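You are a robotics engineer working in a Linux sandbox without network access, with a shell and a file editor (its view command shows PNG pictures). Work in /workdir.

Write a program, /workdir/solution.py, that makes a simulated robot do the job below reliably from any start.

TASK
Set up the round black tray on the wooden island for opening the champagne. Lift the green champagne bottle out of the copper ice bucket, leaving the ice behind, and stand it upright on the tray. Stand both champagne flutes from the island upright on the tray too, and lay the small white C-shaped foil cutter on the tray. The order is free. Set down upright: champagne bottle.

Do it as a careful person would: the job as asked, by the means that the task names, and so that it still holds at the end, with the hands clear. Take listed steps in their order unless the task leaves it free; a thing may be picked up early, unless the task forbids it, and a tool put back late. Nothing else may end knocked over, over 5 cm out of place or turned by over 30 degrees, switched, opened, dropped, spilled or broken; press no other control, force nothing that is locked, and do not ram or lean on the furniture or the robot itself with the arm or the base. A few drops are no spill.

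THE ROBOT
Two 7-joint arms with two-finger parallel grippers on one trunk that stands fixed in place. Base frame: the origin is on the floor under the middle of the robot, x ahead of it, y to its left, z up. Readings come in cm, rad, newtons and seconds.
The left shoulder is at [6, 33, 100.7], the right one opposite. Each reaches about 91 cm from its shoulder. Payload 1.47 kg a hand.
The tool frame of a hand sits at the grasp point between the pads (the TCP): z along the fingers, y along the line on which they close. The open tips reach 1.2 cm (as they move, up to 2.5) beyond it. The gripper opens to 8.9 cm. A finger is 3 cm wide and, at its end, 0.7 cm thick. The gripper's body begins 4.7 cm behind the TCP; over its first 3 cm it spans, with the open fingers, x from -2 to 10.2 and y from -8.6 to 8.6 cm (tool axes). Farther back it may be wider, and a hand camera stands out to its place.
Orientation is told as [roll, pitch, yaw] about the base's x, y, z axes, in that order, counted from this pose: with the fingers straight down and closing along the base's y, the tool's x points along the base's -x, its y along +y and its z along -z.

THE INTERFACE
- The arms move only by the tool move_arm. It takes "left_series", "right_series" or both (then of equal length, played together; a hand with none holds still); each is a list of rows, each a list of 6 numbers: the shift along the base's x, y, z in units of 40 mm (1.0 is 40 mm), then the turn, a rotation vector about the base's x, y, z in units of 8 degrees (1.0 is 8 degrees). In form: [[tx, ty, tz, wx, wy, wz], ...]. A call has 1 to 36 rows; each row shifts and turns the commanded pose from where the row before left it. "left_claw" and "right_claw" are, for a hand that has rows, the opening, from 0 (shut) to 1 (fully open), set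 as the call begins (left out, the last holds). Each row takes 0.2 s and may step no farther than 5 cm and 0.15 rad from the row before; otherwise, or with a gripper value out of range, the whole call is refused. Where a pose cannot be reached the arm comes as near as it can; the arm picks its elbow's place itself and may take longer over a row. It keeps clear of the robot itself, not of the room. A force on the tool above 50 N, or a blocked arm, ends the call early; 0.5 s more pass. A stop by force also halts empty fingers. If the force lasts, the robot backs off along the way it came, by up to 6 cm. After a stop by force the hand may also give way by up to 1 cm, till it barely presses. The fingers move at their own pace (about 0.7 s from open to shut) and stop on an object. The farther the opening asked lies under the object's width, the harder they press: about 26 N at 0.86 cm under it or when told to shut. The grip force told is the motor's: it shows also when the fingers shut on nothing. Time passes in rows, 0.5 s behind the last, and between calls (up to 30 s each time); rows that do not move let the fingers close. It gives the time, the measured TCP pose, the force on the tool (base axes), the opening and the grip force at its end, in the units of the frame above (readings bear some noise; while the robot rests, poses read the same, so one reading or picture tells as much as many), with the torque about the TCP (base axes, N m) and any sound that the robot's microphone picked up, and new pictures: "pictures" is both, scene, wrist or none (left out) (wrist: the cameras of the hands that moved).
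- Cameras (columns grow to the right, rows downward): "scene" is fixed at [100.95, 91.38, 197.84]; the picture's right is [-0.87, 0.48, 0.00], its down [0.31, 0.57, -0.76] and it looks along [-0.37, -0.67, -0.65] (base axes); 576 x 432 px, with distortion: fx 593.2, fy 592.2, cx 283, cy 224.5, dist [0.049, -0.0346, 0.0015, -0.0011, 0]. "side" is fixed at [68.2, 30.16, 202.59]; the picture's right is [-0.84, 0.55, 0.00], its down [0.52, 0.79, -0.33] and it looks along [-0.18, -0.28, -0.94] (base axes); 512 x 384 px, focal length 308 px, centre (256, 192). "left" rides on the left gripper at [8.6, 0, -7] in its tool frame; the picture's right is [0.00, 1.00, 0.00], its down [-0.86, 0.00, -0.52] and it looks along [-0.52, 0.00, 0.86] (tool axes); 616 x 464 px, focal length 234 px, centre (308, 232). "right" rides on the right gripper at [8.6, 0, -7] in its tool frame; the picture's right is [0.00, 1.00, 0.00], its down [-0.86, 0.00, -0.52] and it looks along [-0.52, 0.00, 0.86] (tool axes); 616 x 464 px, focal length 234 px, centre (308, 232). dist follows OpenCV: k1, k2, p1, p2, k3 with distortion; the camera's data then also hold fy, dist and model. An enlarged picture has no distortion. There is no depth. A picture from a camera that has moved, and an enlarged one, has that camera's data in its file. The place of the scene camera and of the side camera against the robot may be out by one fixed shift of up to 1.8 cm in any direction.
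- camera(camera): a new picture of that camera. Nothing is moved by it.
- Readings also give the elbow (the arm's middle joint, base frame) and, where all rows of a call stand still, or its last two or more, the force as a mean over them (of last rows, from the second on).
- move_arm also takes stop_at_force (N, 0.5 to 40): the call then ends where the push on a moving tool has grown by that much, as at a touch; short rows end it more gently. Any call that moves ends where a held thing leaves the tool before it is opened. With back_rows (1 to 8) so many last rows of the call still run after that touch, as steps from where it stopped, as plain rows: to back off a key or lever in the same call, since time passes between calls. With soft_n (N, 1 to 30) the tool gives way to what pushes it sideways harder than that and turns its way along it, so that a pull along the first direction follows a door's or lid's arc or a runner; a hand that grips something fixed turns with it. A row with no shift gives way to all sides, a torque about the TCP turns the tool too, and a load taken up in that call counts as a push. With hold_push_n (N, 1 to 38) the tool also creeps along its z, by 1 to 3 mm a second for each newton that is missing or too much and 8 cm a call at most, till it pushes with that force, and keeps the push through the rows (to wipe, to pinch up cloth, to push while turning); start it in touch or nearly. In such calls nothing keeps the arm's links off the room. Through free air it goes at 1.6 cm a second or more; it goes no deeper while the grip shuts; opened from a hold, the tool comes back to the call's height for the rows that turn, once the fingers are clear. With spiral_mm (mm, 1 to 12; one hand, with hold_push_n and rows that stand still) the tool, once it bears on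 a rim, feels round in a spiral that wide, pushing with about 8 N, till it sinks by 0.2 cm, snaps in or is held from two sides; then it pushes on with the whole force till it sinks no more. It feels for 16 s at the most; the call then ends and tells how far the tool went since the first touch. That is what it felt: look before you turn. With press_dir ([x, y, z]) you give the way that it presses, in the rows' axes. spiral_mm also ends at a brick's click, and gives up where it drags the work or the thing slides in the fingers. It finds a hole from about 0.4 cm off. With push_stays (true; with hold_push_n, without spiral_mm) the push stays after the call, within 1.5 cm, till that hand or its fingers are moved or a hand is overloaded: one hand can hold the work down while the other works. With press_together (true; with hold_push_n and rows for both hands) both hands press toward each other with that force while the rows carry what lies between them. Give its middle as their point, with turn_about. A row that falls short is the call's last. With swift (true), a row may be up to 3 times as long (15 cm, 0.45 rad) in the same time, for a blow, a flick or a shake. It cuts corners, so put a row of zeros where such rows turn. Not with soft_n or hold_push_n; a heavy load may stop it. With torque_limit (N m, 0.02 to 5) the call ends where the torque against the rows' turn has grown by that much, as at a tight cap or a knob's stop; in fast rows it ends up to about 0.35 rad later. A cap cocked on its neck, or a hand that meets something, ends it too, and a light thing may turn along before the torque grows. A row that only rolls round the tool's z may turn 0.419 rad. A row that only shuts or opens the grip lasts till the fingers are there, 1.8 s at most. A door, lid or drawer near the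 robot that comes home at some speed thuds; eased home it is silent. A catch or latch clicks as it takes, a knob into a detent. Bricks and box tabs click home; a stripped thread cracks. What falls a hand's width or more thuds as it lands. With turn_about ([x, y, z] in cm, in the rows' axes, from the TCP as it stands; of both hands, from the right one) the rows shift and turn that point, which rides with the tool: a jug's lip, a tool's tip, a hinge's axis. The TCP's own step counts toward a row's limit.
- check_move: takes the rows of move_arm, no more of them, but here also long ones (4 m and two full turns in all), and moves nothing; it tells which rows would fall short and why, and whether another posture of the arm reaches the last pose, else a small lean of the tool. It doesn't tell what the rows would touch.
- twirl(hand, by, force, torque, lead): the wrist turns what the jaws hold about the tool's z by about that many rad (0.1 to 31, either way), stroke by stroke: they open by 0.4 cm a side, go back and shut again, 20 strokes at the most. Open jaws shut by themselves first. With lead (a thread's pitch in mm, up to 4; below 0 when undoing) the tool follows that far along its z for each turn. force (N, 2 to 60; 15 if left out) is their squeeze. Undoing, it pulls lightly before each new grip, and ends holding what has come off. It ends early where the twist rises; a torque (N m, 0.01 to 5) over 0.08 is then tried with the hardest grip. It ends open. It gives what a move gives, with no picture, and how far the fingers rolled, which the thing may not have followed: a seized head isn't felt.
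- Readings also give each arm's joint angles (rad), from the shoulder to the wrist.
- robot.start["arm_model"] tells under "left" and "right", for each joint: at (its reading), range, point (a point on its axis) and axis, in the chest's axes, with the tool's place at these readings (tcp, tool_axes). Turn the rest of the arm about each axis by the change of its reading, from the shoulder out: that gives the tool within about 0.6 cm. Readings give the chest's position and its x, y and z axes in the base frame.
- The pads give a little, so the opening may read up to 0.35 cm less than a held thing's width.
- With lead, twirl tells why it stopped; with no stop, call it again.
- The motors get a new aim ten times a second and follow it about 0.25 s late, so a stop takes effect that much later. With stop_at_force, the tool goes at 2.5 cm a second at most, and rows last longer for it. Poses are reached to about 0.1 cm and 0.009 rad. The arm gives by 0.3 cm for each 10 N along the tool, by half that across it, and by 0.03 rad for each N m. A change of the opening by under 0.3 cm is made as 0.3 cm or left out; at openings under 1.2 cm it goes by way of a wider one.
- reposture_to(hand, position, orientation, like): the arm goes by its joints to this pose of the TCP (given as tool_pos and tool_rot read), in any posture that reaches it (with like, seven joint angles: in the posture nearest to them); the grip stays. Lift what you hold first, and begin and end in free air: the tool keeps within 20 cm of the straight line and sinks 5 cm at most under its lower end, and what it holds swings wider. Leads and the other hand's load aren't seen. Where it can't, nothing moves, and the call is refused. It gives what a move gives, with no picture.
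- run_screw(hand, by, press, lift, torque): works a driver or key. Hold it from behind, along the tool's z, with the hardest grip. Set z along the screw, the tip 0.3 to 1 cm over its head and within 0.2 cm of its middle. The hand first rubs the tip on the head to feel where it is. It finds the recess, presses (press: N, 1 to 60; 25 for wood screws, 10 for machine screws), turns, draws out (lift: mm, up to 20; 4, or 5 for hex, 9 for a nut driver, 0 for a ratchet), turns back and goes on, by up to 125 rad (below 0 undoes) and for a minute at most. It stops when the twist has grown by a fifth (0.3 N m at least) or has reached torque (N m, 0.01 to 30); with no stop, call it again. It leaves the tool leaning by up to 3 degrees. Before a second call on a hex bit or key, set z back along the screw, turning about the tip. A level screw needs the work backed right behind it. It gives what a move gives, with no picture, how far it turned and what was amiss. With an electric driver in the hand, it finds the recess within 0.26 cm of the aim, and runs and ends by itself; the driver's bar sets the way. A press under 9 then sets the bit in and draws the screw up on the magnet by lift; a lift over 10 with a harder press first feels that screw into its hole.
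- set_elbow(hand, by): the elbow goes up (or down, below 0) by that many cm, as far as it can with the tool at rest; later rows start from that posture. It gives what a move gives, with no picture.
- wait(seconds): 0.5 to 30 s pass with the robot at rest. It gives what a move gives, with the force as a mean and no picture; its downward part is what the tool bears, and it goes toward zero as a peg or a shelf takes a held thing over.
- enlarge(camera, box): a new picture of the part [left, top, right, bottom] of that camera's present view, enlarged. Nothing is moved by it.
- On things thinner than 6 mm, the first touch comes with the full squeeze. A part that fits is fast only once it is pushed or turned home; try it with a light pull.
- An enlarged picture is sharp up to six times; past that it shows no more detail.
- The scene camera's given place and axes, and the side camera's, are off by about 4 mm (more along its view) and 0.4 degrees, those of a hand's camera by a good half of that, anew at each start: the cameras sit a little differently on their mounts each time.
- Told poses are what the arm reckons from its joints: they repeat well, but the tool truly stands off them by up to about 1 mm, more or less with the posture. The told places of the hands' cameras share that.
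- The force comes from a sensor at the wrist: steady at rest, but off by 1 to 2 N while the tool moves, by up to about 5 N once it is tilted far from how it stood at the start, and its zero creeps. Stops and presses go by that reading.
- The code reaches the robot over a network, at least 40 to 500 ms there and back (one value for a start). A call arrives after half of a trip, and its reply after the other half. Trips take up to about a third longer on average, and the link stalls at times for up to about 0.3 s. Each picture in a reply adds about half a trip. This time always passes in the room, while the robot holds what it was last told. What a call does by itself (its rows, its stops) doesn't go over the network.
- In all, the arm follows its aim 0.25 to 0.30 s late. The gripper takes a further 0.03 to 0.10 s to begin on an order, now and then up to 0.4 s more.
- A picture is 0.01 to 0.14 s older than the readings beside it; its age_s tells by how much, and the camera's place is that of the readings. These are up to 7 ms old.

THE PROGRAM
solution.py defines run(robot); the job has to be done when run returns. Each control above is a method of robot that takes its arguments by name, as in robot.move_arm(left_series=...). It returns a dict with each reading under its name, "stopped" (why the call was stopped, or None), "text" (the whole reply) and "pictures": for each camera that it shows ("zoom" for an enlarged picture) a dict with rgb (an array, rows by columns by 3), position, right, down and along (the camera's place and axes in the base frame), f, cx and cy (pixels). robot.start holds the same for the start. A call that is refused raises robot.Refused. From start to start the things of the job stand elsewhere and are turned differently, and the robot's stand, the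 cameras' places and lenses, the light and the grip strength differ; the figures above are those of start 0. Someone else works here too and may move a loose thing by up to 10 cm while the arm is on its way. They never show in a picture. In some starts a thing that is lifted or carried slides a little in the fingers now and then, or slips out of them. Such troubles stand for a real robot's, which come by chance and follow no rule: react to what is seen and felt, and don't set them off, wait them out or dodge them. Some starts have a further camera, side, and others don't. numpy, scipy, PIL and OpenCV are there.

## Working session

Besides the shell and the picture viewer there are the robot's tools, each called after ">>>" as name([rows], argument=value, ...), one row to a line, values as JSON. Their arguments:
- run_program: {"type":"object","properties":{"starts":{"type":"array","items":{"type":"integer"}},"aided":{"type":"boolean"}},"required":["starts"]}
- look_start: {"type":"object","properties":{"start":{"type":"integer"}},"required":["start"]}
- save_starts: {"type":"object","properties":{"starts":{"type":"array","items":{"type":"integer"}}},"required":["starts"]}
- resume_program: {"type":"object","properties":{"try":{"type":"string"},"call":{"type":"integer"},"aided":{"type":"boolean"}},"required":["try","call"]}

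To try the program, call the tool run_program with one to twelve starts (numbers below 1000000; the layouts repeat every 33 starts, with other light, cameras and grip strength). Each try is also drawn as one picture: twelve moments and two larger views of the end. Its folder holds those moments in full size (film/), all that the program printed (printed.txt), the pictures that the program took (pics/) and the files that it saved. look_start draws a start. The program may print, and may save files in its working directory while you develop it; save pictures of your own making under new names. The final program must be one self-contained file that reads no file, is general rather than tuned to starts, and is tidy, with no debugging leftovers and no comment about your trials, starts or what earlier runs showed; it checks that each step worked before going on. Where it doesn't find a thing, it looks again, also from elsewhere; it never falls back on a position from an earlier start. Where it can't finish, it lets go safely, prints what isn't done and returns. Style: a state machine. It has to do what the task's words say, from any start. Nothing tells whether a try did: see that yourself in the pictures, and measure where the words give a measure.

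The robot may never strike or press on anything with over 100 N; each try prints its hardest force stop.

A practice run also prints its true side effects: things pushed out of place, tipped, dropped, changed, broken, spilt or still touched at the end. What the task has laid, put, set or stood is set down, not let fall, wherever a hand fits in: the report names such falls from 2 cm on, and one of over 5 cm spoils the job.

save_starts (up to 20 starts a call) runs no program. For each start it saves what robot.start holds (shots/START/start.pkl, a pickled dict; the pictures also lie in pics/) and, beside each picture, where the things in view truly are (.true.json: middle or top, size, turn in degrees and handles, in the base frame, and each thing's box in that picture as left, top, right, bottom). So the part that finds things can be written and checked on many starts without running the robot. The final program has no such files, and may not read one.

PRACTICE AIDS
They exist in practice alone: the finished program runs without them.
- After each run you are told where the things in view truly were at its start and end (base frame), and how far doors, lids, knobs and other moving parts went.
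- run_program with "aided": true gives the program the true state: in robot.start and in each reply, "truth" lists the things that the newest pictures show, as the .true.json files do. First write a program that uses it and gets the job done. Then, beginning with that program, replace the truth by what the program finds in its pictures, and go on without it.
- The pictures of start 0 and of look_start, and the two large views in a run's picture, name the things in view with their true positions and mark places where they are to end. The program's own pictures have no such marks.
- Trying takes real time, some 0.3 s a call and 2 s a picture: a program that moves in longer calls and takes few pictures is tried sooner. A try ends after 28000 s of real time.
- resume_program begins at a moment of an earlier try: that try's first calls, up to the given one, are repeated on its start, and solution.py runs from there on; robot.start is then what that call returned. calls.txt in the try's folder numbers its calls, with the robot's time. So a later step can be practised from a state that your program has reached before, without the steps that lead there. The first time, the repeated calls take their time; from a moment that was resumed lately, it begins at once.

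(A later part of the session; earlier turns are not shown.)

```bash
cd /workdir; cat dev/kin.py dev/base.py dev/logs.py; cat /tmp/summ.txt | cut -c1-220; cat /tmp/mont.py /tmp/tile.py
```

```text
import numpy as np
from scipy.spatial.transform import Rotation as Rot
R0=np.diag([-1.,1,-1])
def rpy2R(r): return Rot.from_euler('xyz',r).as_matrix()@R0
def R2rpy(R): return Rot.from_matrix(R@R0).as_euler('xyz')
def toolR(az,pitch):
    "fingers toward azimuth az, pitch below horizontal, camera on top"
    z=np.array([np.cos(az)*np.cos(pitch),np.sin(az)*np.cos(pitch),-np.sin(pitch)])
    y=np.array([np.sin(az),-np.cos(az),0])
    return np.column_stack([np.cross(y,z),y,z])
def rod(a,t):
    K=np.array([[0,-a[2],a[1]],[a[2],0,-a[0]],[-a[1],a[0],0]])
    return np.eye(3)+np.sin(t)*K+(1-np.cos(t))*K@K
class Arm:
    def __init__(s,start,hand):
        m=start['arm_model'][hand]; c=np.array(start['chest position'])
        s.at=np.array(m['at']); s.ax=np.array(m['axis']); s.ax/=np.linalg.norm(s.ax,axis=1)[:,None]
        s.pt=np.array(m['point'])+c; s.rng=np.array(m['range']); s.tcp=np.array(m['tcp'])+c
        s.R=Rot.from_matrix(np.array(m['tool_axes']).T).as_matrix()
    def fk(s,q):
        R=np.eye(3); t=np.zeros(3); ax=[];pt=[]
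        for i in range(7):
            ax.append(R@s.ax[i]); pt.append(R@s.pt[i]+t)
            Q=rod(s.ax[i],q[i]-s.at[i]); t=t+R@(s.pt[i]-Q@s.pt[i]); R=R@Q
        return R@s.tcp+t,R@s.R,np.array(ax),np.array(pt)
    def ik(s,p,R,q0,n=100,pull=0.0):
        q=np.array(q0,float)
        for it in range(n):
            P,Q,ax,pt=s.fk(q)
            e=np.r_[(p-P)/30,Rot.from_matrix(R@Q.T).as_rotvec()]
            if np.abs(e).max()<1e-4: break
            J=np.vstack([np.cross(ax,P-pt).T/30,ax.T])
            dq=J.T@np.linalg.solve(J@J.T+2e-3*np.eye(6),e)
            dq*=min(1,0.3/np.abs(dq).max())
            q=np.clip(q+dq,s.rng[:,0]+.02,s.rng[:,1]-.02)
        return q,np.linalg.norm(e[:3])*30,np.linalg.norm(e[3:])
import sys, pickle, os
sys.path.insert(0,'/workdir/dev')
from kin import *
import cv2
np.set_printoptions(precision=2,suppress=True,linewidth=200)
def proj(pic,P):
    d=np.atleast_2d(P)-pic['position']; z=d@pic['along']; x=d@pic['right']/z; y=d@pic['down']/z
    if pic.get('dist') is not None:
        k1,k2,p1,p2,k3=pic['dist']; r=x*x+y*y; k=1+r*(k1+r*(k2+r*k3))
        x,y=x*k+2*p1*x*y+p2*(r+2*x*x),y*k+p1*(r+2*y*y)+2*p2*x*y
    return np.c_[pic['f']*x+pic['cx'],pic.get('fy',pic['f'])*y+pic['cy']]
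class H:
    def __init__(s,robot): s.robot=robot; s.r=robot.start; s.log=[]; s.truth=s.r.get('truth'); s.tag=''
    def keep(s,r):
        if 'clock' in r: s.r=r
        if r.get('truth'): s.truth=r['truth']
        for c,p in (r.get('pictures') or {}).items(): s.log.append(dict(p,cam=c,tag=s.tag,truth=r.get('truth')))
        return r
    def pose(s,h): return np.array(s.r[h+'_tool_pos']),rpy2R(s.r[h+'_tool_rot'])
    def show(s,h,what=''):
        r=s.r; extra=[l for l in r['text'].split('\n') if not l.startswith(('left_','right_','chest','clock'))]
        print(f"{what:10s} t={r['clock']} p={r[h+'_tool_pos']} rot={r[h+'_tool_rot']} F={r[h+'_ft_force']} T={r[h+'_wrist_torque']} gap={r[h+'_finger_gap']} g={r[h+'_gripper_force']} q={np.array(r[h+'_joint angles'])} {r['stopped'] or ''} {extra or ''}")
    def rows(s,h,p,R=None,step=3.0,turn=0.12):
        P,Q=s.pose(h); d=np.array(p)-P; w=np.zeros(3) if R is None else Rot.from_matrix(R@Q.T).as_rotvec()
        n=int(np.ceil(max(np.linalg.norm(d)/step,np.linalg.norm(w)/turn,0.6)*1.5))
        u=np.diff((lambda t:t*t*(3-2*t))(np.linspace(0,1,n+1)))
        return [list(np.r_[d/4,np.degrees(w)/8]*k) for k in u]
    def go(s,h,p,R=None,what='',step=3.0,turn=0.12,**kw):
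        rows=s.rows(h,p,R,step,turn)
        for i in range(0,len(rows),36):
            s.keep(s.robot.move_arm(**{h+'_series':rows[i:i+36]},**kw))
            if s.r['stopped']: break
        s.show(h,what)
    def grip(s,h,o,**kw):
        s.keep(s.robot.move_arm(**{h+'_series':[[0]*6]*2,h+'_claw':o},**kw)); s.show(h,'grip%.2f'%o)
    def rep(s,h,p,R,like):
        s.keep(s.robot.reposture_to(hand=h,position=list(map(float,p)),orientation=list(R2rpy(R)),like=list(like))); s.show(h,'rep')
    def find(s,name): return [t for t in s.truth if t['name']==name]
    def save(s): pickle.dump(s.log,open('log.pkl','wb'))
import pickle, cv2, numpy as np, glob
def load(run):
    if not run.startswith('/'): run='/workdir/runs/'+run
    L=pickle.load(open(run+'/log.pkl','rb'))
    for p in L:
        if 'png' in p: p['rgb']=cv2.imdecode(p['png'],1)
    return L
def tile(ims,out,cols=4,W=480,labels=None):
    H=W*3//4; o=[]
    for i,im in enumerate(ims):
        s=min(W/im.shape[1],H/im.shape[0]); im=cv2.resize(im,None,fx=s,fy=s,interpolation=cv2.INTER_AREA if s<1 else cv2.INTER_CUBIC)[:H,:W]
        if im.ndim==2: im=np.dstack([im]*3)
        c=np.zeros((H,W,3),np.uint8); c[:im.shape[0],:im.shape[1]]=im[:,:,::-1]
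        if labels: cv2.putText(c,labels[i],(4,14),0,0.45,(255,0,255),1)
        o.append(c)
    while len(o)%cols: o.append(o[0]*0)
    cv2.imwrite(out,np.vstack([np.hstack(o[i:i+cols]) for i in range(0,len(o),cols)]))
== 0 ['scene', 'right', 'left', 'side'] L [34.12, 19.22, 122.88] R [37.45, -11.53, 122.93] chest [-0.0, -0.01, 100.68] scene [100.95  91.38 197.84]
    champagne bottle (62.1, -34.0, 112.0) [8.8, 8.8, 30.0] 90.0 0 [97.0, 127.0] 
    champagne flute (56.0, 39.0, 102.3) [7.4, 7.4, 28.6] -168.0 0 [88.0, 116.6] 
    champagne flute (75.4, 37.4, 102.3) [7.4, 7.4, 28.6] -120.0 0 [88.0, 116.6] 
    copper ice bucket (62.2, -34.3, 99.3) [26.1, 22.4, 22.5] 86.0 0 [88.0, 110.5] 
    foil cutter (54.8, 19.3, 88.6) [5.6, 3.5, 1.1] 90.0 0 [88.0, 89.1] 
    foil cutter jaw (57.8, 18.9, 88.6) None None None None -0.0
    foil hood (62.6, -33.9, 127.3) [4.0, 4.8, 4.3] 90.0 0 [125.1, 129.4] 
    round tray (74.0, 5.0, 89.2) [35.0, 35.0, 2.4] 90.0 0 [88.0, 90.4] 
== 1 ['scene', 'right', 'left', 'side'] L [32.55, 21.81, 122.9] R [37.94, -9.5, 122.99] chest [0.01, -0.02, 100.71] scene [ 89.75 -53.11 190.83]
    champagne bottle (57.0, -39.0, 112.0) [8.8, 8.8, 30.0] 90.0 0 [97.0, 127.0] 
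    champagne flute (54.7, 41.0, 102.3) [7.4, 7.4, 28.6] 3.0 0 [88.0, 116.6] 
    champagne flute (87.6, 37.7, 102.3) [7.4, 7.4, 28.6] 33.0 0 [88.0, 116.6] 
    copper ice bucket (57.2, -39.3, 99.3) [26.1, 22.4, 22.5] 86.0 0 [88.0, 110.5] 
    foil cutter (54.5, 24.0, 88.6) [5.6, 3.5, 1.1] -65.0 0 [88.0, 89.1] 
    foil cutter jaw (51.6, 23.1, 88.6) None None None None -0.0
    foil hood (57.6, -38.9, 127.3) [4.0, 4.8, 4.3] 90.0 0 [125.1, 129.4] 
    round tray (69.0, 0.0, 89.2) [35.0, 35.0, 2.4] 90.0 0 [88.0, 90.4] 
== 2 ['scene', 'right', 'left', 'side'] L [27.93, 15.72, 128.41] R [30.98, -8.24, 127.26] chest [0.01, -0.01, 100.69] scene [ 63.29  64.4  186.54]
    champagne bottle (57.1, -39.0, 112.0) [8.8, 8.8, 30.0] 90.0 0 [97.0, 127.0] 
    champagne flute (64.7, 41.0, 102.3) [7.4, 7.4, 28.6] -59.0 0 [88.0, 116.6] 
    champagne flute (76.5, 33.9, 102.3) [7.4, 7.4, 28.6] 105.0 0 [88.0, 116.6] 
    foil cutter (47.3, 23.5, 88.6) [5.6, 3.5, 1.1] 134.0 0 [88.0, 89.1] 
    foil hood (57.6, -38.9, 127.3) [4.0, 4.8, 4.3] 90.0 0 [125.1, 129.4] 
    round tray (69.0, 0.0, 89.2) [35.0, 35.0, 2.4] 90.0 0 [88.0, 90.4] 
== 3 ['scene', 'right', 'left', 'side'] L [36.61, 13.91, 122.88] R [36.28, -14.71, 122.9] chest [0.01, -0.0, 100.71] scene [107.73 -94.15 194.62]
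    champagne bottle (57.0, -44.0, 112.0) [8.8, 8.8, 30.0] 90.0 0 [97.0, 127.0] 
    champagne flute (59.2, 21.2, 102.3) [7.4, 7.4, 28.6] -85.0 0 [88.0, 116.6] 
    champagne flute (76.0, 25.8, 102.3) [7.4, 7.4, 28.6] -118.0 0 [88.0, 116.6] 
    copper ice bucket (57.2, -44.3, 99.3) [26.1, 22.4, 22.5] 86.0 0 [88.0, 110.5] 
    foil cutter (60.8, 31.2, 88.6) [5.6, 3.5, 1.1] -84.0 0 [88.0, 89.1] 
    foil cutter jaw (57.8, 31.3, 88.6) None None None None -0.0
    foil hood (57.6, -43.9, 127.3) [4.0, 4.8, 4.3] 90.0 0 [125.1, 129.4] 
    round tray (69.0, -5.0, 89.2) [35.0, 35.0, 2.4] 90.0 0 [88.0, 90.4] 
== 4 ['scene', 'right', 'left', 'side'] L [35.18, 17.29, 122.89] R [30.29, -10.55, 125.25] chest [0.01, 0.03, 100.69] scene [122.25 -23.   175.63]
    champagne bottle (57.1, -39.0, 112.0) [8.8, 8.8, 30.0] 90.0 0 [97.0, 127.0] 
    champagne flute (52.8, 34.5, 102.3) [7.4, 7.4, 28.6] -99.0 0 [88.0, 116.6] 
    champagne flute (67.4, 23.9, 102.3) [7.4, 7.4, 28.6] 101.0 0 [88.0, 116.6] 
    foil cutter (47.2, 5.8, 88.6) [5.6, 3.5, 1.1] -1.0 0 [88.0, 89.1] 
    foil cutter jaw (46.8, 2.8, 88.6) None None None None -0.0
    foil hood (57.6, -38.9, 127.3) [4.0, 4.8, 4.3] 90.0 0 [125.1, 129.4] 
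    round tray (69.0, 0.0, 89.2) [35.0, 35.0, 2.4] 90.0 0 [88.0, 90.4] 
== 5 ['scene', 'right', 'left', 'side'] L [34.89, 17.82, 122.88] R [30.63, -9.46, 125.98] chest [-0.01, -0.0, 100.71] scene [ 79.81 -79.36 165.61]
    champagne bottle (57.1, -44.0, 112.0) [8.8, 8.8, 30.0] 90.0 0 [97.0, 127.0] 
    champagne flute (51.2, 35.0, 102.3) [7.4, 7.4, 28.6] -89.0 0 [88.0, 116.6] 
    champagne flute (66.7, 33.9, 102.3) [7.4, 7.4, 28.6] -133.0 0 [88.0, 116.6] 
    foil cutter (49.8, 9.3, 88.6) [5.6, 3.5, 1.1] 90.0 0 [88.0, 89.1] 
    foil cutter jaw (52.8, 8.9, 88.6) None None None None -0.0
    foil hood (57.6, -43.9, 127.3) [4.0, 4.8, 4.3] 90.0 0 [125.1, 129.4] 
    round tray (69.0, -5.0, 89.2) [35.0, 35.0, 2.4] 90.0 0 [88.0, 90.4] 
== 6 ['scene', 'right', 'left', 'side'] L [33.5, 20.27, 122.88] R [30.54, -9.57, 126.62] chest [-0.01, 0.0, 100.7] scene [ 81.97  73.76 171.82]
    champagne bottle (57.1, -39.0, 112.0) [8.8, 8.8, 30.0] 90.0 0 [97.0, 127.0] 
    champagne flute (63.6, 39.1, 102.3) [7.4, 7.4, 28.6] -15.0 0 [88.0, 116.6] 
    champagne flute (78.1, 30.9, 102.3) [7.4, 7.4, 28.6] -138.0 0 [88.0, 116.6] 
    foil cutter (51.4, 36.9, 88.6) [5.6, 3.5, 1.1] -1.0 0 [88.0, 89.1] 
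    foil cutter jaw (51.0, 33.9, 88.6) None None None None -0.0
    foil hood (57.6, -38.9, 127.3) [4.0, 4.8, 4.3] 90.0 0 [125.1, 129.4] 
    round tray (69.0, 0.0, 89.2) [35.0, 35.0, 2.4] 90.0 0 [88.0, 90.4] 
== 7 ['scene', 'right', 'left', 'side'] L [28.26, 15.24, 128.45] R [31.45, -6.11, 122.83] chest [-0.0, 0.01, 100.69] scene [ 63.65  68.19 173.94]
    champagne bottle (52.1, -39.0, 112.0) [8.8, 8.8, 30.0] 90.0 0 [97.0, 127.0] 
    champagne flute (57.4, 25.8, 102.3) [7.4, 7.4, 28.6] 113.0 0 [88.0, 116.6] 
    champagne flute (77.2, 31.5, 102.3) [7.4, 7.4, 28.6] 141.0 0 [88.0, 116.6] 
    foil cutter (42.9, 29.6, 88.6) [5.6, 3.5, 1.1] -84.0 1 [88.0, 89.2] 
    foil cutter jaw (39.9, 29.7, 88.5) None None None None -0.0
    foil hood (52.6, -38.9, 127.3) [4.0, 4.8, 4.3] 90.0 0 [125.1, 129.4] 
    round tray (64.0, 0.0, 89.2) [35.0, 35.0, 2.4] 90.0 0 [88.0, 90.4] 
== 8 ['scene', 'right', 'left', 'side'] L [28.61, 14.5, 130.24] R [30.33, -10.42, 126.03] chest [-0.02, 0.0, 100.7] scene [ 57.49  65.12 183.37]
    champagne bottle (62.1, -39.0, 112.0) [8.8, 8.8, 30.0] 90.0 0 [97.0, 127.0] 
    champagne flute (60.9, 40.8, 102.3) [7.4, 7.4, 28.6] 80.0 0 [88.0, 116.6] 
    champagne flute (83.9, 27.7, 102.3) [7.4, 7.4, 28.6] 31.0 0 [88.0, 116.6] 
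    foil cutter (52.6, 24.7, 88.6) [5.6, 3.5, 1.1] -15.0 0 [88.0, 89.1] 
    foil hood (62.6, -38.9, 127.3) [4.0, 4.8, 4.3] 90.0 0 [125.1, 129.4] 
    round tray (74.0, 0.0, 89.2) [35.0, 35.0, 2.4] 90.0 0 [88.0, 90.4] 
== 9 ['scene', 'right', 'left', 'side'] L [34.69, 18.18, 122.9] R [30.92, -8.3, 129.06] chest [-0.0, 0.0, 100.71] scene [ 91.25  67.22 163.09]
    champagne bottle (57.1, -44.0, 112.0) [8.8, 8.8, 30.0] 90.0 0 [97.0, 127.0] 
    champagne flute (51.2, 22.8, 102.3) [7.4, 7.4, 28.6] -61.0 0 [88.0, 116.6] 
    champagne flute (73.4, 33.5, 102.3) [7.4, 7.4, 28.6] 50.0 0 [88.0, 116.6] 
    foil cutter (62.1, 27.8, 88.6) [5.6, 3.5, 1.1] -53.0 0 [88.0, 89.1] 
    foil cutter jaw (59.5, 26.4, 88.6) None None None None -0.0
    foil hood (57.6, -43.9, 127.3) [4.0, 4.8, 4.3] 90.0 0 [125.1, 129.4] 
    round tray (69.0, -5.0, 89.2) [35.0, 35.0, 2.4] 90.0 0 [88.0, 90.4] 
== 10 ['scene', 'right', 'left', 'side'] L [35.46, 16.6, 126.4] R [36.67, -13.7, 125.18] chest [-0.0, -0.01, 100.7] scene [113.6   32.91 186.03]
    champagne bottle (52.1, -44.0, 112.0) [8.8, 8.8, 30.0] 90.0 0 [97.0, 127.0] 
    champagne flute (57.3, 31.7, 102.3) [7.4, 7.4, 28.6] -129.0 0 [88.0, 116.6] 
    champagne flute (89.8, 16.4, 102.3) [7.4, 7.4, 28.6] -109.0 0 [88.0, 116.6] 
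    copper ice bucket (52.2, -44.3, 99.3) [26.1, 22.4, 22.5] 86.0 0 [88.0, 110.5] 
    foil cutter (56.4, 21.7, 88.6) [5.6, 3.5, 1.1] 137.0 0 [88.0, 89.1] 
    foil cutter jaw (58.7, 23.6, 88.6) None None None None -0.0
    foil hood (52.6, -43.9, 127.3) [4.0, 4.8, 4.3] 90.0 0 [125.1, 129.4] 
    round tray (64.0, -5.0, 89.2) [35.0, 35.0, 2.4] 90.0 0 [88.0, 90.4] 
== 11 ['scene', 'right', 'left', 'side'] L [31.58, 5.02, 127.41] R [32.16, -22.27, 122.91] chest [0.01, -0.0, 100.72] scene [ 67.32  59.82 164.54]
    champagne bottle (37.1, -59.0, 112.0) [8.8, 8.8, 30.0] 90.0 0 [97.0, 127.0] 
    champagne flute (31.6, 16.9, 102.3) [7.4, 7.4, 28.6] -99.0 0 [88.0, 116.6] 
    champagne flute (70.5, 15.2, 102.3) [7.4, 7.4, 28.6] -36.0 0 [88.0, 116.6] 
    copper ice bucket (37.2, -59.3, 99.3) [26.1, 22.4, 22.5] 86.0 0 [88.0, 110.5] 
    foil cutter (33.9, 2.3, 88.6) [5.6, 3.5, 1.1] -102.0 0 [88.0, 89.1] 
    foil cutter jaw (31.1, 3.4, 88.6) None None None None -0.0
    foil hood (37.6, -58.9, 127.3) [4.0, 4.8, 4.3] 90.0 0 [125.1, 129.4] 
    round tray (49.0, -20.0, 89.2) [35.0, 35.0, 2.4] 90.0 0 [88.0, 90.4] 
== 12 ['scene', 'right', 'left', 'side'] L [28.2, 15.19, 132.12] R [29.17, -13.21, 130.29] chest [0.0, 0.0, 100.69] scene [101.95 -79.45 163.34]
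    champagne bottle (57.1, -44.0, 112.0) [8.8, 8.8, 30.0] 90.0 0 [97.0, 127.0] 
    champagne flute (67.2, 34.4, 102.3) [7.4, 7.4, 28.6] 170.0 0 [88.0, 116.6] 
    champagne flute (94.7, 24.8, 102.3) [7.4, 7.4, 28.6] -127.0 0 [88.0, 116.6] 
    foil cutter (47.5, 8.7, 88.6) [5.6, 3.5, 1.1] 72.0 0 [88.0, 89.1] 
    foil hood (57.6, -43.9, 127.3) [4.0, 4.8, 4.3] 90.0 0 [125.1, 129.4] 
    round tray (69.0, -5.0, 89.2) [35.0, 35.0, 2.4] 90.0 0 [88.0, 90.4] 
== 13 ['scene', 'right', 'left', 'side'] L [26.13, 18.57, 133.45] R [31.44, -6.25, 126.36] chest [-0.01, -0.01, 100.7] scene [ 59.41 -72.83 168.45]
    champagne bottle (62.0, -34.0, 112.0) [8.8, 8.8, 30.0] 90.0 0 [97.0, 127.0] 
    champagne flute (53.8, 35.1, 102.3) [7.4, 7.4, 28.6] -93.0 0 [88.0, 116.6] 
    champagne flute (71.6, 44.6, 102.3) [7.4, 7.4, 28.6] 107.0 0 [88.0, 116.6] 
    foil cutter (56.9, 27.3, 88.6) [5.6, 3.5, 1.1] -170.0 0 [88.0, 89.1] 
    foil hood (62.6, -33.9, 127.3) [4.0, 4.8, 4.3] 90.0 0 [125.1, 129.4] 
    round tray (74.0, 5.0, 89.2) [35.0, 35.0, 2.4] 90.0 0 [88.0, 90.4] 
== 14 ['scene', 'right', 'left', 'side'] L [28.33, 14.95, 128.38] R [29.8, -11.71, 129.67] chest [0.01, -0.0, 100.7] scene [ 45.19 -76.85 177.34]
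    champagne bottle (57.1, -49.0, 112.0) [8.8, 8.8, 30.0] 90.0 0 [97.0, 127.0] 
    champagne flute (59.7, 16.8, 102.3) [7.4, 7.4, 28.6] -104.0 0 [88.0, 116.6] 
    champagne flute (73.9, 31.5, 102.3) [7.4, 7.4, 28.6] 10.0 0 [88.0, 116.6] 
    foil cutter (47.3, 25.6, 88.6) [5.6, 3.5, 1.1] -113.0 1 [88.0, 89.2] 
    foil cutter jaw (44.8, 27.1, 88.5) None None None None -0.0
< truncated lines 212-246 >
...-44.0, 112.0) [8.8, 8.8, 30.0] 90.0 0 [97.0, 127.0] 
    champagne flute (69.0, 33.2, 102.3) [7.4, 7.4, 28.6] 85.0 0 [88.0, 116.6] 
    champagne flute (73.7, 18.2, 102.3) [7.4, 7.4, 28.6] 169.0 0 [88.0, 116.6] 
    foil cutter (59.4, 21.2, 88.6) [5.6, 3.5, 1.1] 83.0 0 [88.0, 89.1] 
    foil cutter jaw (62.2, 20.4, 88.6) None None None None -0.0
    foil hood (57.6, -43.9, 127.3) [4.0, 4.8, 4.3] 90.0 0 [125.1, 129.4] 
    round tray (69.0, -5.0, 89.2) [35.0, 35.0, 2.4] 90.0 0 [88.0, 90.4] 
== 20 ['scene', 'right', 'left', 'side'] L [28.84, 14.06, 129.71] R [30.07, -11.08, 129.77] chest [-0.02, 0.01, 100.71] scene [ 82.27 -77.03 169.07]
    champagne bottle (62.1, -44.0, 112.0) [8.8, 8.8, 30.0] 90.0 0 [97.0, 127.0] 
    champagne flute (65.4, 20.4, 102.3) [7.4, 7.4, 28.6] -128.0 0 [88.0, 116.6] 
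    champagne flute (81.4, 35.2, 102.3) [7.4, 7.4, 28.6] 117.0 0 [88.0, 116.6] 
    foil cutter (56.9, 34.6, 88.6) [5.6, 3.5, 1.1] -75.0 0 [88.0, 89.1] 
    round tray (74.0, -5.0, 89.2) [35.0, 35.0, 2.4] 90.0 0 [88.0, 90.4] 
== 21 ['scene', 'right', 'left', 'side'] L [26.97, 17.35, 132.83] R [37.1, -12.51, 122.89] chest [0.0, 0.01, 100.69] scene [ 85.86 -60.25 180.4 ]
    champagne bottle (62.1, -39.0, 112.0) [8.8, 8.8, 30.0] 90.0 0 [97.0, 127.0] 
    champagne flute (60.8, 34.7, 102.3) [7.4, 7.4, 28.6] 102.0 0 [88.0, 116.6] 
    champagne flute (73.4, 36.3, 102.3) [7.4, 7.4, 28.6] 45.0 0 [88.0, 116.6] 
    copper ice bucket (62.2, -39.3, 99.3) [26.1, 22.4, 22.5] 86.0 0 [88.0, 110.5] 
    foil cutter (53.4, 23.5, 88.6) [5.6, 3.5, 1.1] -80.0 0 [88.0, 89.1] 
    foil hood (62.6, -38.9, 127.3) [4.0, 4.8, 4.3] 90.0 0 [125.1, 129.4] 
    round tray (74.0, 0.0, 89.2) [35.0, 35.0, 2.4] 90.0 0 [88.0, 90.4] 
== 22 ['scene', 'right', 'left', 'side'] L [33.25, 20.51, 126.22] R [37.2, -12.16, 122.92] chest [0.0, -0.01, 100.72] scene [101.16 -69.3  166.07]
    champagne bottle (57.1, -34.0, 112.0) [8.8, 8.8, 30.0] 90.0 0 [97.0, 127.0] 
    champagne flute (61.1, 36.0, 102.3) [7.4, 7.4, 28.6] 148.0 0 [88.0, 116.6] 
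    champagne flute (87.4, 39.1, 102.3) [7.4, 7.4, 28.6] 11.0 0 [88.0, 116.6] 
    copper ice bucket (57.2, -34.3, 99.3) [26.1, 22.4, 22.5] 86.0 0 [88.0, 110.5] 
    foil cutter (47.5, 29.8, 88.6) [5.6, 3.5, 1.1] -174.0 0 [88.0, 89.1] 
    foil cutter jaw (47.6, 32.8, 88.6) None None None None -0.0
    foil hood (57.6, -33.9, 127.3) [4.0, 4.8, 4.3] 90.0 0 [125.1, 129.4] 
    round tray (69.0, 5.0, 89.2) [35.0, 35.0, 2.4] 90.0 0 [88.0, 90.4] 
== 23 ['scene', 'right', 'left', 'side'] L [37.16, 12.37, 122.94] R [34.06, -19.33, 122.89] chest [-0.0, -0.0, 100.69] scene [ 88.91  46.69 169.61]
    champagne bottle (37.1, -49.0, 112.0) [8.8, 8.8, 30.0] 90.0 0 [97.0, 127.0] 
    champagne flute (32.7, 17.8, 102.3) [7.4, 7.4, 28.6] -158.0 0 [88.0, 116.6] 
    champagne flute (75.2, 14.4, 102.3) [7.4, 7.4, 28.6] 67.0 0 [88.0, 116.6] 
    copper ice bucket (37.2, -49.3, 99.3) [26.1, 22.4, 22.5] 86.0 0 [88.0, 110.5] 
    foil cutter (27.4, -2.4, 88.6) [5.6, 3.5, 1.1] 79.0 0 [88.0, 89.1] 
    foil cutter jaw (30.3, -3.4, 88.6) None None None None -0.0
    foil hood (37.6, -48.9, 127.3) [4.0, 4.8, 4.3] 90.0 0 [125.1, 129.4] 
    round tray (49.0, -10.0, 89.2) [35.0, 35.0, 2.4] 90.0 0 [88.0, 90.4] 
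== 24 ['scene', 'right', 'left', 'side'] L [32.09, 22.48, 122.91] R [30.35, -10.43, 127.14] chest [-0.01, 0.0, 100.69] scene [ 80.9   76.48 160.15]
    champagne bottle (57.1, -39.0, 112.0) [8.8, 8.8, 30.0] 90.0 0 [97.0, 127.0] 
    champagne flute (63.9, 30.7, 102.3) [7.4, 7.4, 28.6] -92.0 0 [88.0, 116.6] 
    champagne flute (79.9, 33.8, 102.3) [7.4, 7.4, 28.6] -84.0 0 [88.0, 116.6] 
    foil cutter (52.7, 35.6, 88.6) [5.6, 3.5, 1.1] -27.0 0 [88.0, 89.1] 
    foil cutter jaw (51.0, 33.1, 88.6) None None None None -0.0
    foil hood (57.6, -38.9, 127.3) [4.0, 4.8, 4.3] 90.0 0 [125.1, 129.4] 
    round tray (69.0, 0.0, 89.2) [35.0, 35.0, 2.4] 90.0 0 [88.0, 90.4] 
== 25 ['scene', 'right', 'left', 'side'] L [28.28, 15.08, 128.47] R [38.16, -9.04, 122.81] chest [-0.02, 0.0, 100.69] scene [ 20.1   66.55 170.43]
    champagne bottle (57.1, -39.0, 112.0) [8.8, 8.8, 30.0] 90.0 0 [97.0, 127.0] 
    champagne flute (58.2, 38.8, 102.3) [7.4, 7.4, 28.6] 4.0 0 [88.0, 116.6] 
    champagne flute (79.5, 28.6, 102.3) [7.4, 7.4, 28.6] 158.0 0 [88.0, 116.6] 
    copper ice bucket (57.2, -39.3, 99.3) [26.1, 22.4, 22.5] 86.0 0 [88.0, 110.5] 
    foil cutter (62.7, 29.0, 88.6) [5.6, 3.5, 1.1] 53.0 0 [88.0, 89.1] 
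    foil hood (57.6, -38.9, 127.3) [4.0, 4.8, 4.3] 90.0 0 [125.1, 129.4] 
    round tray (69.0, 0.0, 89.2) [35.0, 35.0, 2.4] 90.0 0 [88.0, 90.4] 
== 26 ['scene', 'right', 'left', 'side'] L [26.32, 18.35, 131.34] R [36.91, -13.23, 122.97] chest [0.01, -0.0, 100.7] scene [ 74.35 -78.58 162.29]
    champagne bottle (52.1, -39.0, 112.0) [8.8, 8.8, 30.0] 90.0 0 [97.0, 127.0] 
    champagne flute (44.9, 36.9, 102.3) [7.4, 7.4, 28.6] -56.0 0 [88.0, 116.6] 
    champagne flute (66.8, 31.1, 102.3) [7.4, 7.4, 28.6] 79.0 0 [88.0, 116.6] 
    copper ice bucket (52.2, -39.3, 99.3) [26.1, 22.4, 22.5] 86.0 0 [88.0, 110.5] 
    foil cutter (43.2, 26.6, 88.6) [5.6, 3.5, 1.1] -74.0 0 [88.0, 89.1] 
    foil hood (52.6, -38.9, 127.3) [4.0, 4.8, 4.3] 90.0 0 [125.1, 129.4] 
    round tray (64.0, 0.0, 89.2) [35.0, 35.0, 2.4] 90.0 0 [88.0, 90.4] 
== 27 ['scene', 'right', 'left', 'side'] L [31.04, 23.9, 122.93] R [31.62, -5.23, 122.9] chest [0.0, 0.01, 100.72] scene [120.77 -50.96 165.15]
    champagne bottle (57.1, -34.0, 112.0) [8.8, 8.8, 30.0] 90.0 0 [97.0, 127.0] 
    champagne flute (60.4, 46.2, 102.3) [7.4, 7.4, 28.6] -51.0 0 [88.0, 116.6] 
    champagne flute (80.9, 42.9, 102.3) [7.4, 7.4, 28.6] -148.0 0 [88.0, 116.6] 
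    foil cutter (56.1, 30.0, 88.6) [5.6, 3.5, 1.1] 5.0 0 [88.0, 89.1] 
    foil cutter jaw (56.0, 27.0, 88.6) None None None None -0.0
    foil hood (57.6, -33.9, 127.3) [4.0, 4.8, 4.3] 90.0 0 [125.1, 129.4] 
    round tray (69.0, 5.0, 89.2) [35.0, 35.0, 2.4] 90.0 0 [88.0, 90.4] 
== 28 ['scene', 'right', 'left', 'side'] L [34.04, 19.33, 127.29] R [29.17, -13.33, 127.3] chest [-0.0, 0.0, 100.71] scene [ 77.77 -58.5  185.74]
    champagne bottle (52.1, -44.0, 112.0) [8.8, 8.8, 30.0] 90.0 0 [97.0, 127.0] 
    champagne flute (46.6, 25.2, 102.3) [7.4, 7.4, 28.6] -141.0 0 [88.0, 116.6] 
    champagne flute (73.1, 33.8, 102.3) [7.4, 7.4, 28.6] -157.0 0 [88.0, 116.6] 
    foil cutter (66.0, 17.6, 88.6) [5.6, 3.5, 1.1] 43.0 0 [88.0, 89.1] 
    foil hood (52.6, -43.9, 127.3) [4.0, 4.8, 4.3] 90.0 0 [125.1, 129.4] 
    round tray (64.0, -5.0, 89.2) [35.0, 35.0, 2.4] 90.0 0 [88.0, 90.4] 
== 29 ['scene', 'right', 'left', 'side'] L [27.26, 16.9, 131.57] R [30.33, -10.43, 125.79] chest [-0.01, -0.02, 100.72] scene [ 66.76 -69.89 177.51]
    champagne bottle (52.1, -39.0, 112.0) [8.8, 8.8, 30.0] 90.0 0 [97.0, 127.0] 
    champagne flute (48.7, 36.1, 102.3) [7.4, 7.4, 28.6] 66.0 0 [88.0, 116.6] 
    champagne flute (60.1, 27.0, 102.3) [7.4, 7.4, 28.6] 51.0 0 [88.0, 116.6] 
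    foil cutter (46.9, 26.7, 88.6) [5.6, 3.5, 1.1] -160.0 0 [88.0, 89.1] 
    foil hood (52.6, -38.9, 127.3) [4.0, 4.8, 4.3] 90.0 0 [125.1, 129.4] 
    round tray (64.0, 0.0, 89.2) [35.0, 35.0, 2.4] 90.0 0 [88.0, 90.4] 
== 30 ['scene', 'right', 'left', 'side'] L [32.58, 21.71, 122.88] R [38.76, -56.04, 122.84] chest [-0.01, -0.0, 100.69] scene [120.   -41.05 184.06]
    champagne bottle (62.1, -34.0, 112.0) [8.8, 8.8, 30.0] 90.0 0 [97.0, 127.0] 
    champagne flute (73.2, 36.5, 102.3) [7.4, 7.4, 28.6] -74.0 0 [88.0, 116.6] 
    champagne flute (85.2, 33.1, 102.3) [7.4, 7.4, 28.6] -119.0 0 [88.0, 116.6] 
    copper ice bucket (62.2, -34.3, 99.3) [26.1, 22.4, 22.5] 86.0 0 [88.0, 110.5] 
    foil cutter (54.8, 19.3, 88.6) [5.6, 3.5, 1.1] 90.0 0 [88.0, 89.1] 
    foil cutter jaw (57.8, 18.9, 88.6) None None None None -0.0
    foil hood (62.6, -33.9, 127.3) [4.0, 4.8, 4.3] 90.0 0 [125.1, 129.4] 
    round tray (74.0, 5.0, 89.2) [35.0, 35.0, 2.4] 90.0 0 [88.0, 90.4] 
== 31 ['scene', 'right', 'left', 'side'] L [30.01, 11.12, 130.56] R [30.65, -9.37, 128.53] chest [-0.01, 0.01, 100.69] scene [ 74.87 -75.78 172.28]
    champagne bottle (62.1, -44.0, 112.0) [8.8, 8.8, 30.0] 90.0 0 [97.0, 127.0] 
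    champagne flute (72.1, 23.3, 102.3) [7.4, 7.4, 28.6] -8.0 0 [88.0, 116.6] 
    champagne flute (86.5, 33.8, 102.3) [7.4, 7.4, 28.6] -174.0 0 [88.0, 116.6] 
    foil cutter (57.1, 18.5, 88.6) [5.6, 3.5, 1.1] 117.0 0 [88.0, 89.1] 
    round tray (74.0, -5.0, 89.2) [35.0, 35.0, 2.4] 90.0 0 [88.0, 90.4] 
== 32 ['scene', 'right', 'left', 'side'] L [32.79, 21.44, 128.0] R [31.66, -5.36, 122.92] chest [0.01, 0.01, 100.7] scene [ 86.52 -54.92 180.8 ]
    champagne bottle (57.1, -34.0, 112.0) [8.8, 8.8, 30.0] 90.0 0 [97.0, 127.0] 
    champagne flute (48.9, 29.8, 102.3) [7.4, 7.4, 28.6] -44.0 0 [88.0, 116.6] 
    champagne flute (71.0, 30.5, 102.3) [7.4, 7.4, 28.6] -146.0 0 [88.0, 116.6] 
    foil cutter (50.7, 40.4, 88.6) [5.6, 3.5, 1.1] -115.0 0 [88.0, 89.1] 
    foil hood (57.6, -33.9, 127.3) [4.0, 4.8, 4.3] 90.0 0 [125.1, 129.4] 
    round tray (69.0, 5.0, 89.2) [35.0, 35.0, 2.4] 90.0 0 [88.0, 90.4] 
== 33 ['scene', 'right', 'left', 'side'] L [32.3, 22.03, 128.48] R [38.76, -5.61, 122.86] chest [0.02, -0.01, 100.69] scene [ 69.79  66.92 181.02]
    champagne bottle (62.1, -34.0, 112.0) [8.8, 8.8, 30.0] 90.0 0 [97.0, 127.0] 
    champagne flute (56.0, 39.0, 102.3) [7.4, 7.4, 28.6] -168.0 0 [88.0, 116.6] 
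    champagne flute (75.4, 37.4, 102.3) [7.4, 7.4, 28.6] -120.0 0 [88.0, 116.6] 
    copper ice bucket (62.2, -34.3, 99.3) [26.1, 22.4, 22.5] 86.0 0 [88.0, 110.5] 
    foil cutter (54.8, 19.3, 88.6) [5.6, 3.5, 1.1] 90.0 0 [88.0, 89.1] 
    foil hood (62.6, -33.9, 127.3) [4.0, 4.8, 4.3] 90.0 0 [125.1, 129.4] 
    round tray (74.0, 5.0, 89.2) [35.0, 35.0, 2.4] 90.0 0 [88.0, 90.4] 
== 34 ['scene', 'right', 'left', 'side'] L [28.24, 15.18, 126.23] R [38.25, -8.33, 122.86] chest [-0.0, 0.01, 100.7] scene [128.5  -18.48 181.38]
    champagne bottle (57.1, -39.0, 112.0) [8.8, 8.8, 30.0] 90.0 0 [97.0, 127.0] 
    champagne flute (54.7, 41.0, 102.3) [7.4, 7.4, 28.6] 3.0 0 [88.0, 116.6] 
    champagne flute (87.6, 37.7, 102.3) [7.4, 7.4, 28.6] 33.0 0 [88.0, 116.6] 
    copper ice bucket (57.2, -39.3, 99.3) [26.1, 22.4, 22.5] 86.0 0 [88.0, 110.5] 
    foil cutter (54.5, 24.0, 88.6) [5.6, 3.5, 1.1] -65.0 0 [88.0, 89.1] 
    foil hood (57.6, -38.9, 127.3) [4.0, 4.8, 4.3] 90.0 0 [125.1, 129.4] 
    round tray (69.0, 0.0, 89.2) [35.0, 35.0, 2.4] 90.0 0 [88.0, 90.4] 
== 35 ['scene', 'right', 'left', 'side'] L [34.47, 18.59, 122.9] R [31.55, -5.57, 122.91] chest [-0.0, -0.0, 100.7] scene [ 71.01 -80.02 166.32]
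    champagne bottle (57.1, -39.0, 112.0) [8.8, 8.8, 30.0] 90.0 0 [97.0, 127.0] 
    champagne flute (64.7, 41.0, 102.3) [7.4, 7.4, 28.6] -59.0 0 [88.0, 116.6] 
    champagne flute (76.5, 33.9, 102.3) [7.4, 7.4, 28.6] 105.0 0 [88.0, 116.6] 
    foil cutter (47.3, 23.5, 88.6) [5.6, 3.5, 1.1] 134.0 0 [88.0, 89.1] 
    foil cutter jaw (49.7, 25.3, 88.6) None None None None -0.0
    foil hood (57.6, -38.9, 127.3) [4.0, 4.8, 4.3] 90.0 0 [125.1, 129.4] 
    round tray (69.0, 0.0, 89.2) [35.0, 35.0, 2.4] 90.0 0 [88.0, 90.4] 
== 36 ['scene', 'right', 'left', 'side'] L [28.94, 13.69, 128.85] R [30.3, -10.58, 126.43] chest [0.01, -0.01, 100.7] scene [116.13 -60.11 162.3 ]
    champagne bottle (57.1, -44.0, 112.0) [8.8, 8.8, 30.0] 90.0 0 [97.0, 127.0] 
    champagne flute (59.2, 21.2, 102.3) [7.4, 7.4, 28.6] -85.0 0 [88.0, 116.6] 
    champagne flute (76.0, 25.8, 102.3) [7.4, 7.4, 28.6] -118.0 0 [88.0, 116.6] 
    foil cutter (60.8, 31.2, 88.6) [5.6, 3.5, 1.1] -84.0 0 [88.0, 89.1] 
    foil hood (57.6, -43.9, 127.3) [4.0, 4.8, 4.3] 90.0 0 [125.1, 129.4] 
    round tray (69.0, -5.0, 89.2) [35.0, 35.0, 2.4] 90.0 0 [88.0, 90.4] 
== 37 ['scene', 'right', 'left', 'side'] L [36.03, 15.28, 122.9] R [36.3, -14.67, 122.91] chest [0.01, 0.01, 100.7] scene [101.97 -70.27 157.44]
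    champagne bottle (57.1, -39.0, 112.0) [8.8, 8.8, 30.0] 90.0 0 [97.0, 127.0] 
    champagne flute (52.8, 34.5, 102.3) [7.4, 7.4, 28.6] -99.0 0 [88.0, 116.6] 
    champagne flute (67.4, 23.9, 102.3) [7.4, 7.4, 28.6] 101.0 0 [88.0, 116.6] 
    copper ice bucket (57.2, -39.3, 99.3) [26.1, 22.4, 22.5] 86.0 0 [88.0, 110.5] 
    foil cutter (47.2, 5.8, 88.6) [5.6, 3.5, 1.1] -1.0 0 [88.0, 89.1] 
    foil cutter jaw (46.8, 2.8, 88.6) None None None None -0.0
    foil hood (57.6, -38.9, 127.3) [4.0, 4.8, 4.3] 90.0 0 [125.1, 129.4] 
    round tray (69.0, 0.0, 89.2) [35.0, 35.0, 2.4] 90.0 0 [88.0, 90.4] 
== 38 ['scene', 'right', 'left', 'side'] L [30.11, 10.95, 125.98] R [30.97, -8.28, 127.37] chest [0.01, 0.01, 100.7] scene [ 99.17 -65.57 170.9 ]
    champagne bottle (57.1, -44.0, 112.0) [8.8, 8.8, 30.0] 90.0 0 [97.0, 127.0] 
    champagne flute (51.2, 35.0, 102.3) [7.4, 7.4, 28.6] -89.0 0 [88.0, 116.6] 
    champagne flute (66.7, 33.9, 102.3) [7.4, 7.4, 28.6] -133.0 0 [88.0, 116.6] 
    foil cutter (49.8, 9.3, 88.6) [5.6, 3.5, 1.1] 90.0 0 [88.0, 89.1] 
    foil cutter jaw (52.8, 8.9, 88.6) None None None None -0.0
    foil hood (57.6, -43.9, 127.3) [4.0, 4.8, 4.3] 90.0 0 [125.1, 129.4] 
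    round tray (69.0, -5.0, 89.2) [35.0, 35.0, 2.4] 90.0 0 [88.0, 90.4] 
== 39 ['scene', 'right', 'left', 'side'] L [26.31, 18.31, 130.3] R [36.91, -13.01, 122.87] chest [-0.0, -0.0, 100.67] scene [ 80.61 -60.53 183.51]
    champagne bottle (57.1, -39.0, 112.0) [8.8, 8.8, 30.0] 90.0 0 [97.0, 127.0] 
    champagne flute (63.6, 39.1, 102.3) [7.4, 7.4, 28.6] -15.0 0 [88.0, 116.6] 
    champagne flute (78.1, 30.9, 102.3) [7.4, 7.4, 28.6] -138.0 0 [88.0, 116.6] 
    copper ice bucket (57.2, -39.3, 99.3) [26.1, 22.4, 22.5] 86.0 0 [88.0, 110.5] 
    foil cutter (51.4, 36.9, 88.6) [5.6, 3.5, 1.1] -1.0 0 [88.0, 89.1] 
    foil hood (57.6, -38.9, 127.3) [4.0, 4.8, 4.3] 90.0 0 [125.1, 129.4] 
    round tray (69.0, 0.0, 89.2) [35.0, 35.0, 2.4] 90.0 0 [88.0, 90.4] 
import pickle, sys, numpy as np, cv2
cam=sys.argv[1]; starts=[int(x) for x in sys.argv[3:]]
ims=[]
for s in starts:
    d=pickle.load(open(f'/workdir/shots/{s}/start.pkl','rb'))
    if cam in d['pictures']:
        im=d['pictures'][cam]['rgb'][:,:,::-1].copy()
    else: im=np.zeros((384,512,3),np.uint8)
    im=cv2.resize(im,(512,384),interpolation=cv2.INTER_AREA)
    cv2.putText(im,str(s),(5,25),0,0.9,(0,255,255),2)
    ims.append(im)
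while len(ims)%3: ims.append(ims[0]*0)
cv2.imwrite(sys.argv[2],np.vstack([np.hstack(ims[i:i+3]) for i in range(0,len(ims),3)]))
import sys, cv2, numpy as np
out=sys.argv[1]; cols=int(sys.argv[2]); W=int(sys.argv[3]); H=W*3//4
ims=[]
for f in sys.argv[4:]:
    im=cv2.imread(f); s=min(W/im.shape[1],H/im.shape[0]); im=cv2.resize(im,None,fx=s,fy=s,interpolation=cv2.INTER_AREA if s<1 else cv2.INTER_CUBIC)[:H,:W]
    c=np.zeros((H,W,3),np.uint8); c[:im.shape[0],:im.shape[1]]=im
    cv2.putText(c,'/'.join(f.replace('/pics','').split('/')[-2:])[:-4],(4,14),0,0.45,(255,0,255),1); ims.append(c)
while len(ims)%cols: ims.append(ims[0]*0)
cv2.imwrite(out,np.vstack([np.hstack(ims[i:i+cols]) for i in range(0,len(ims),cols)]))
```

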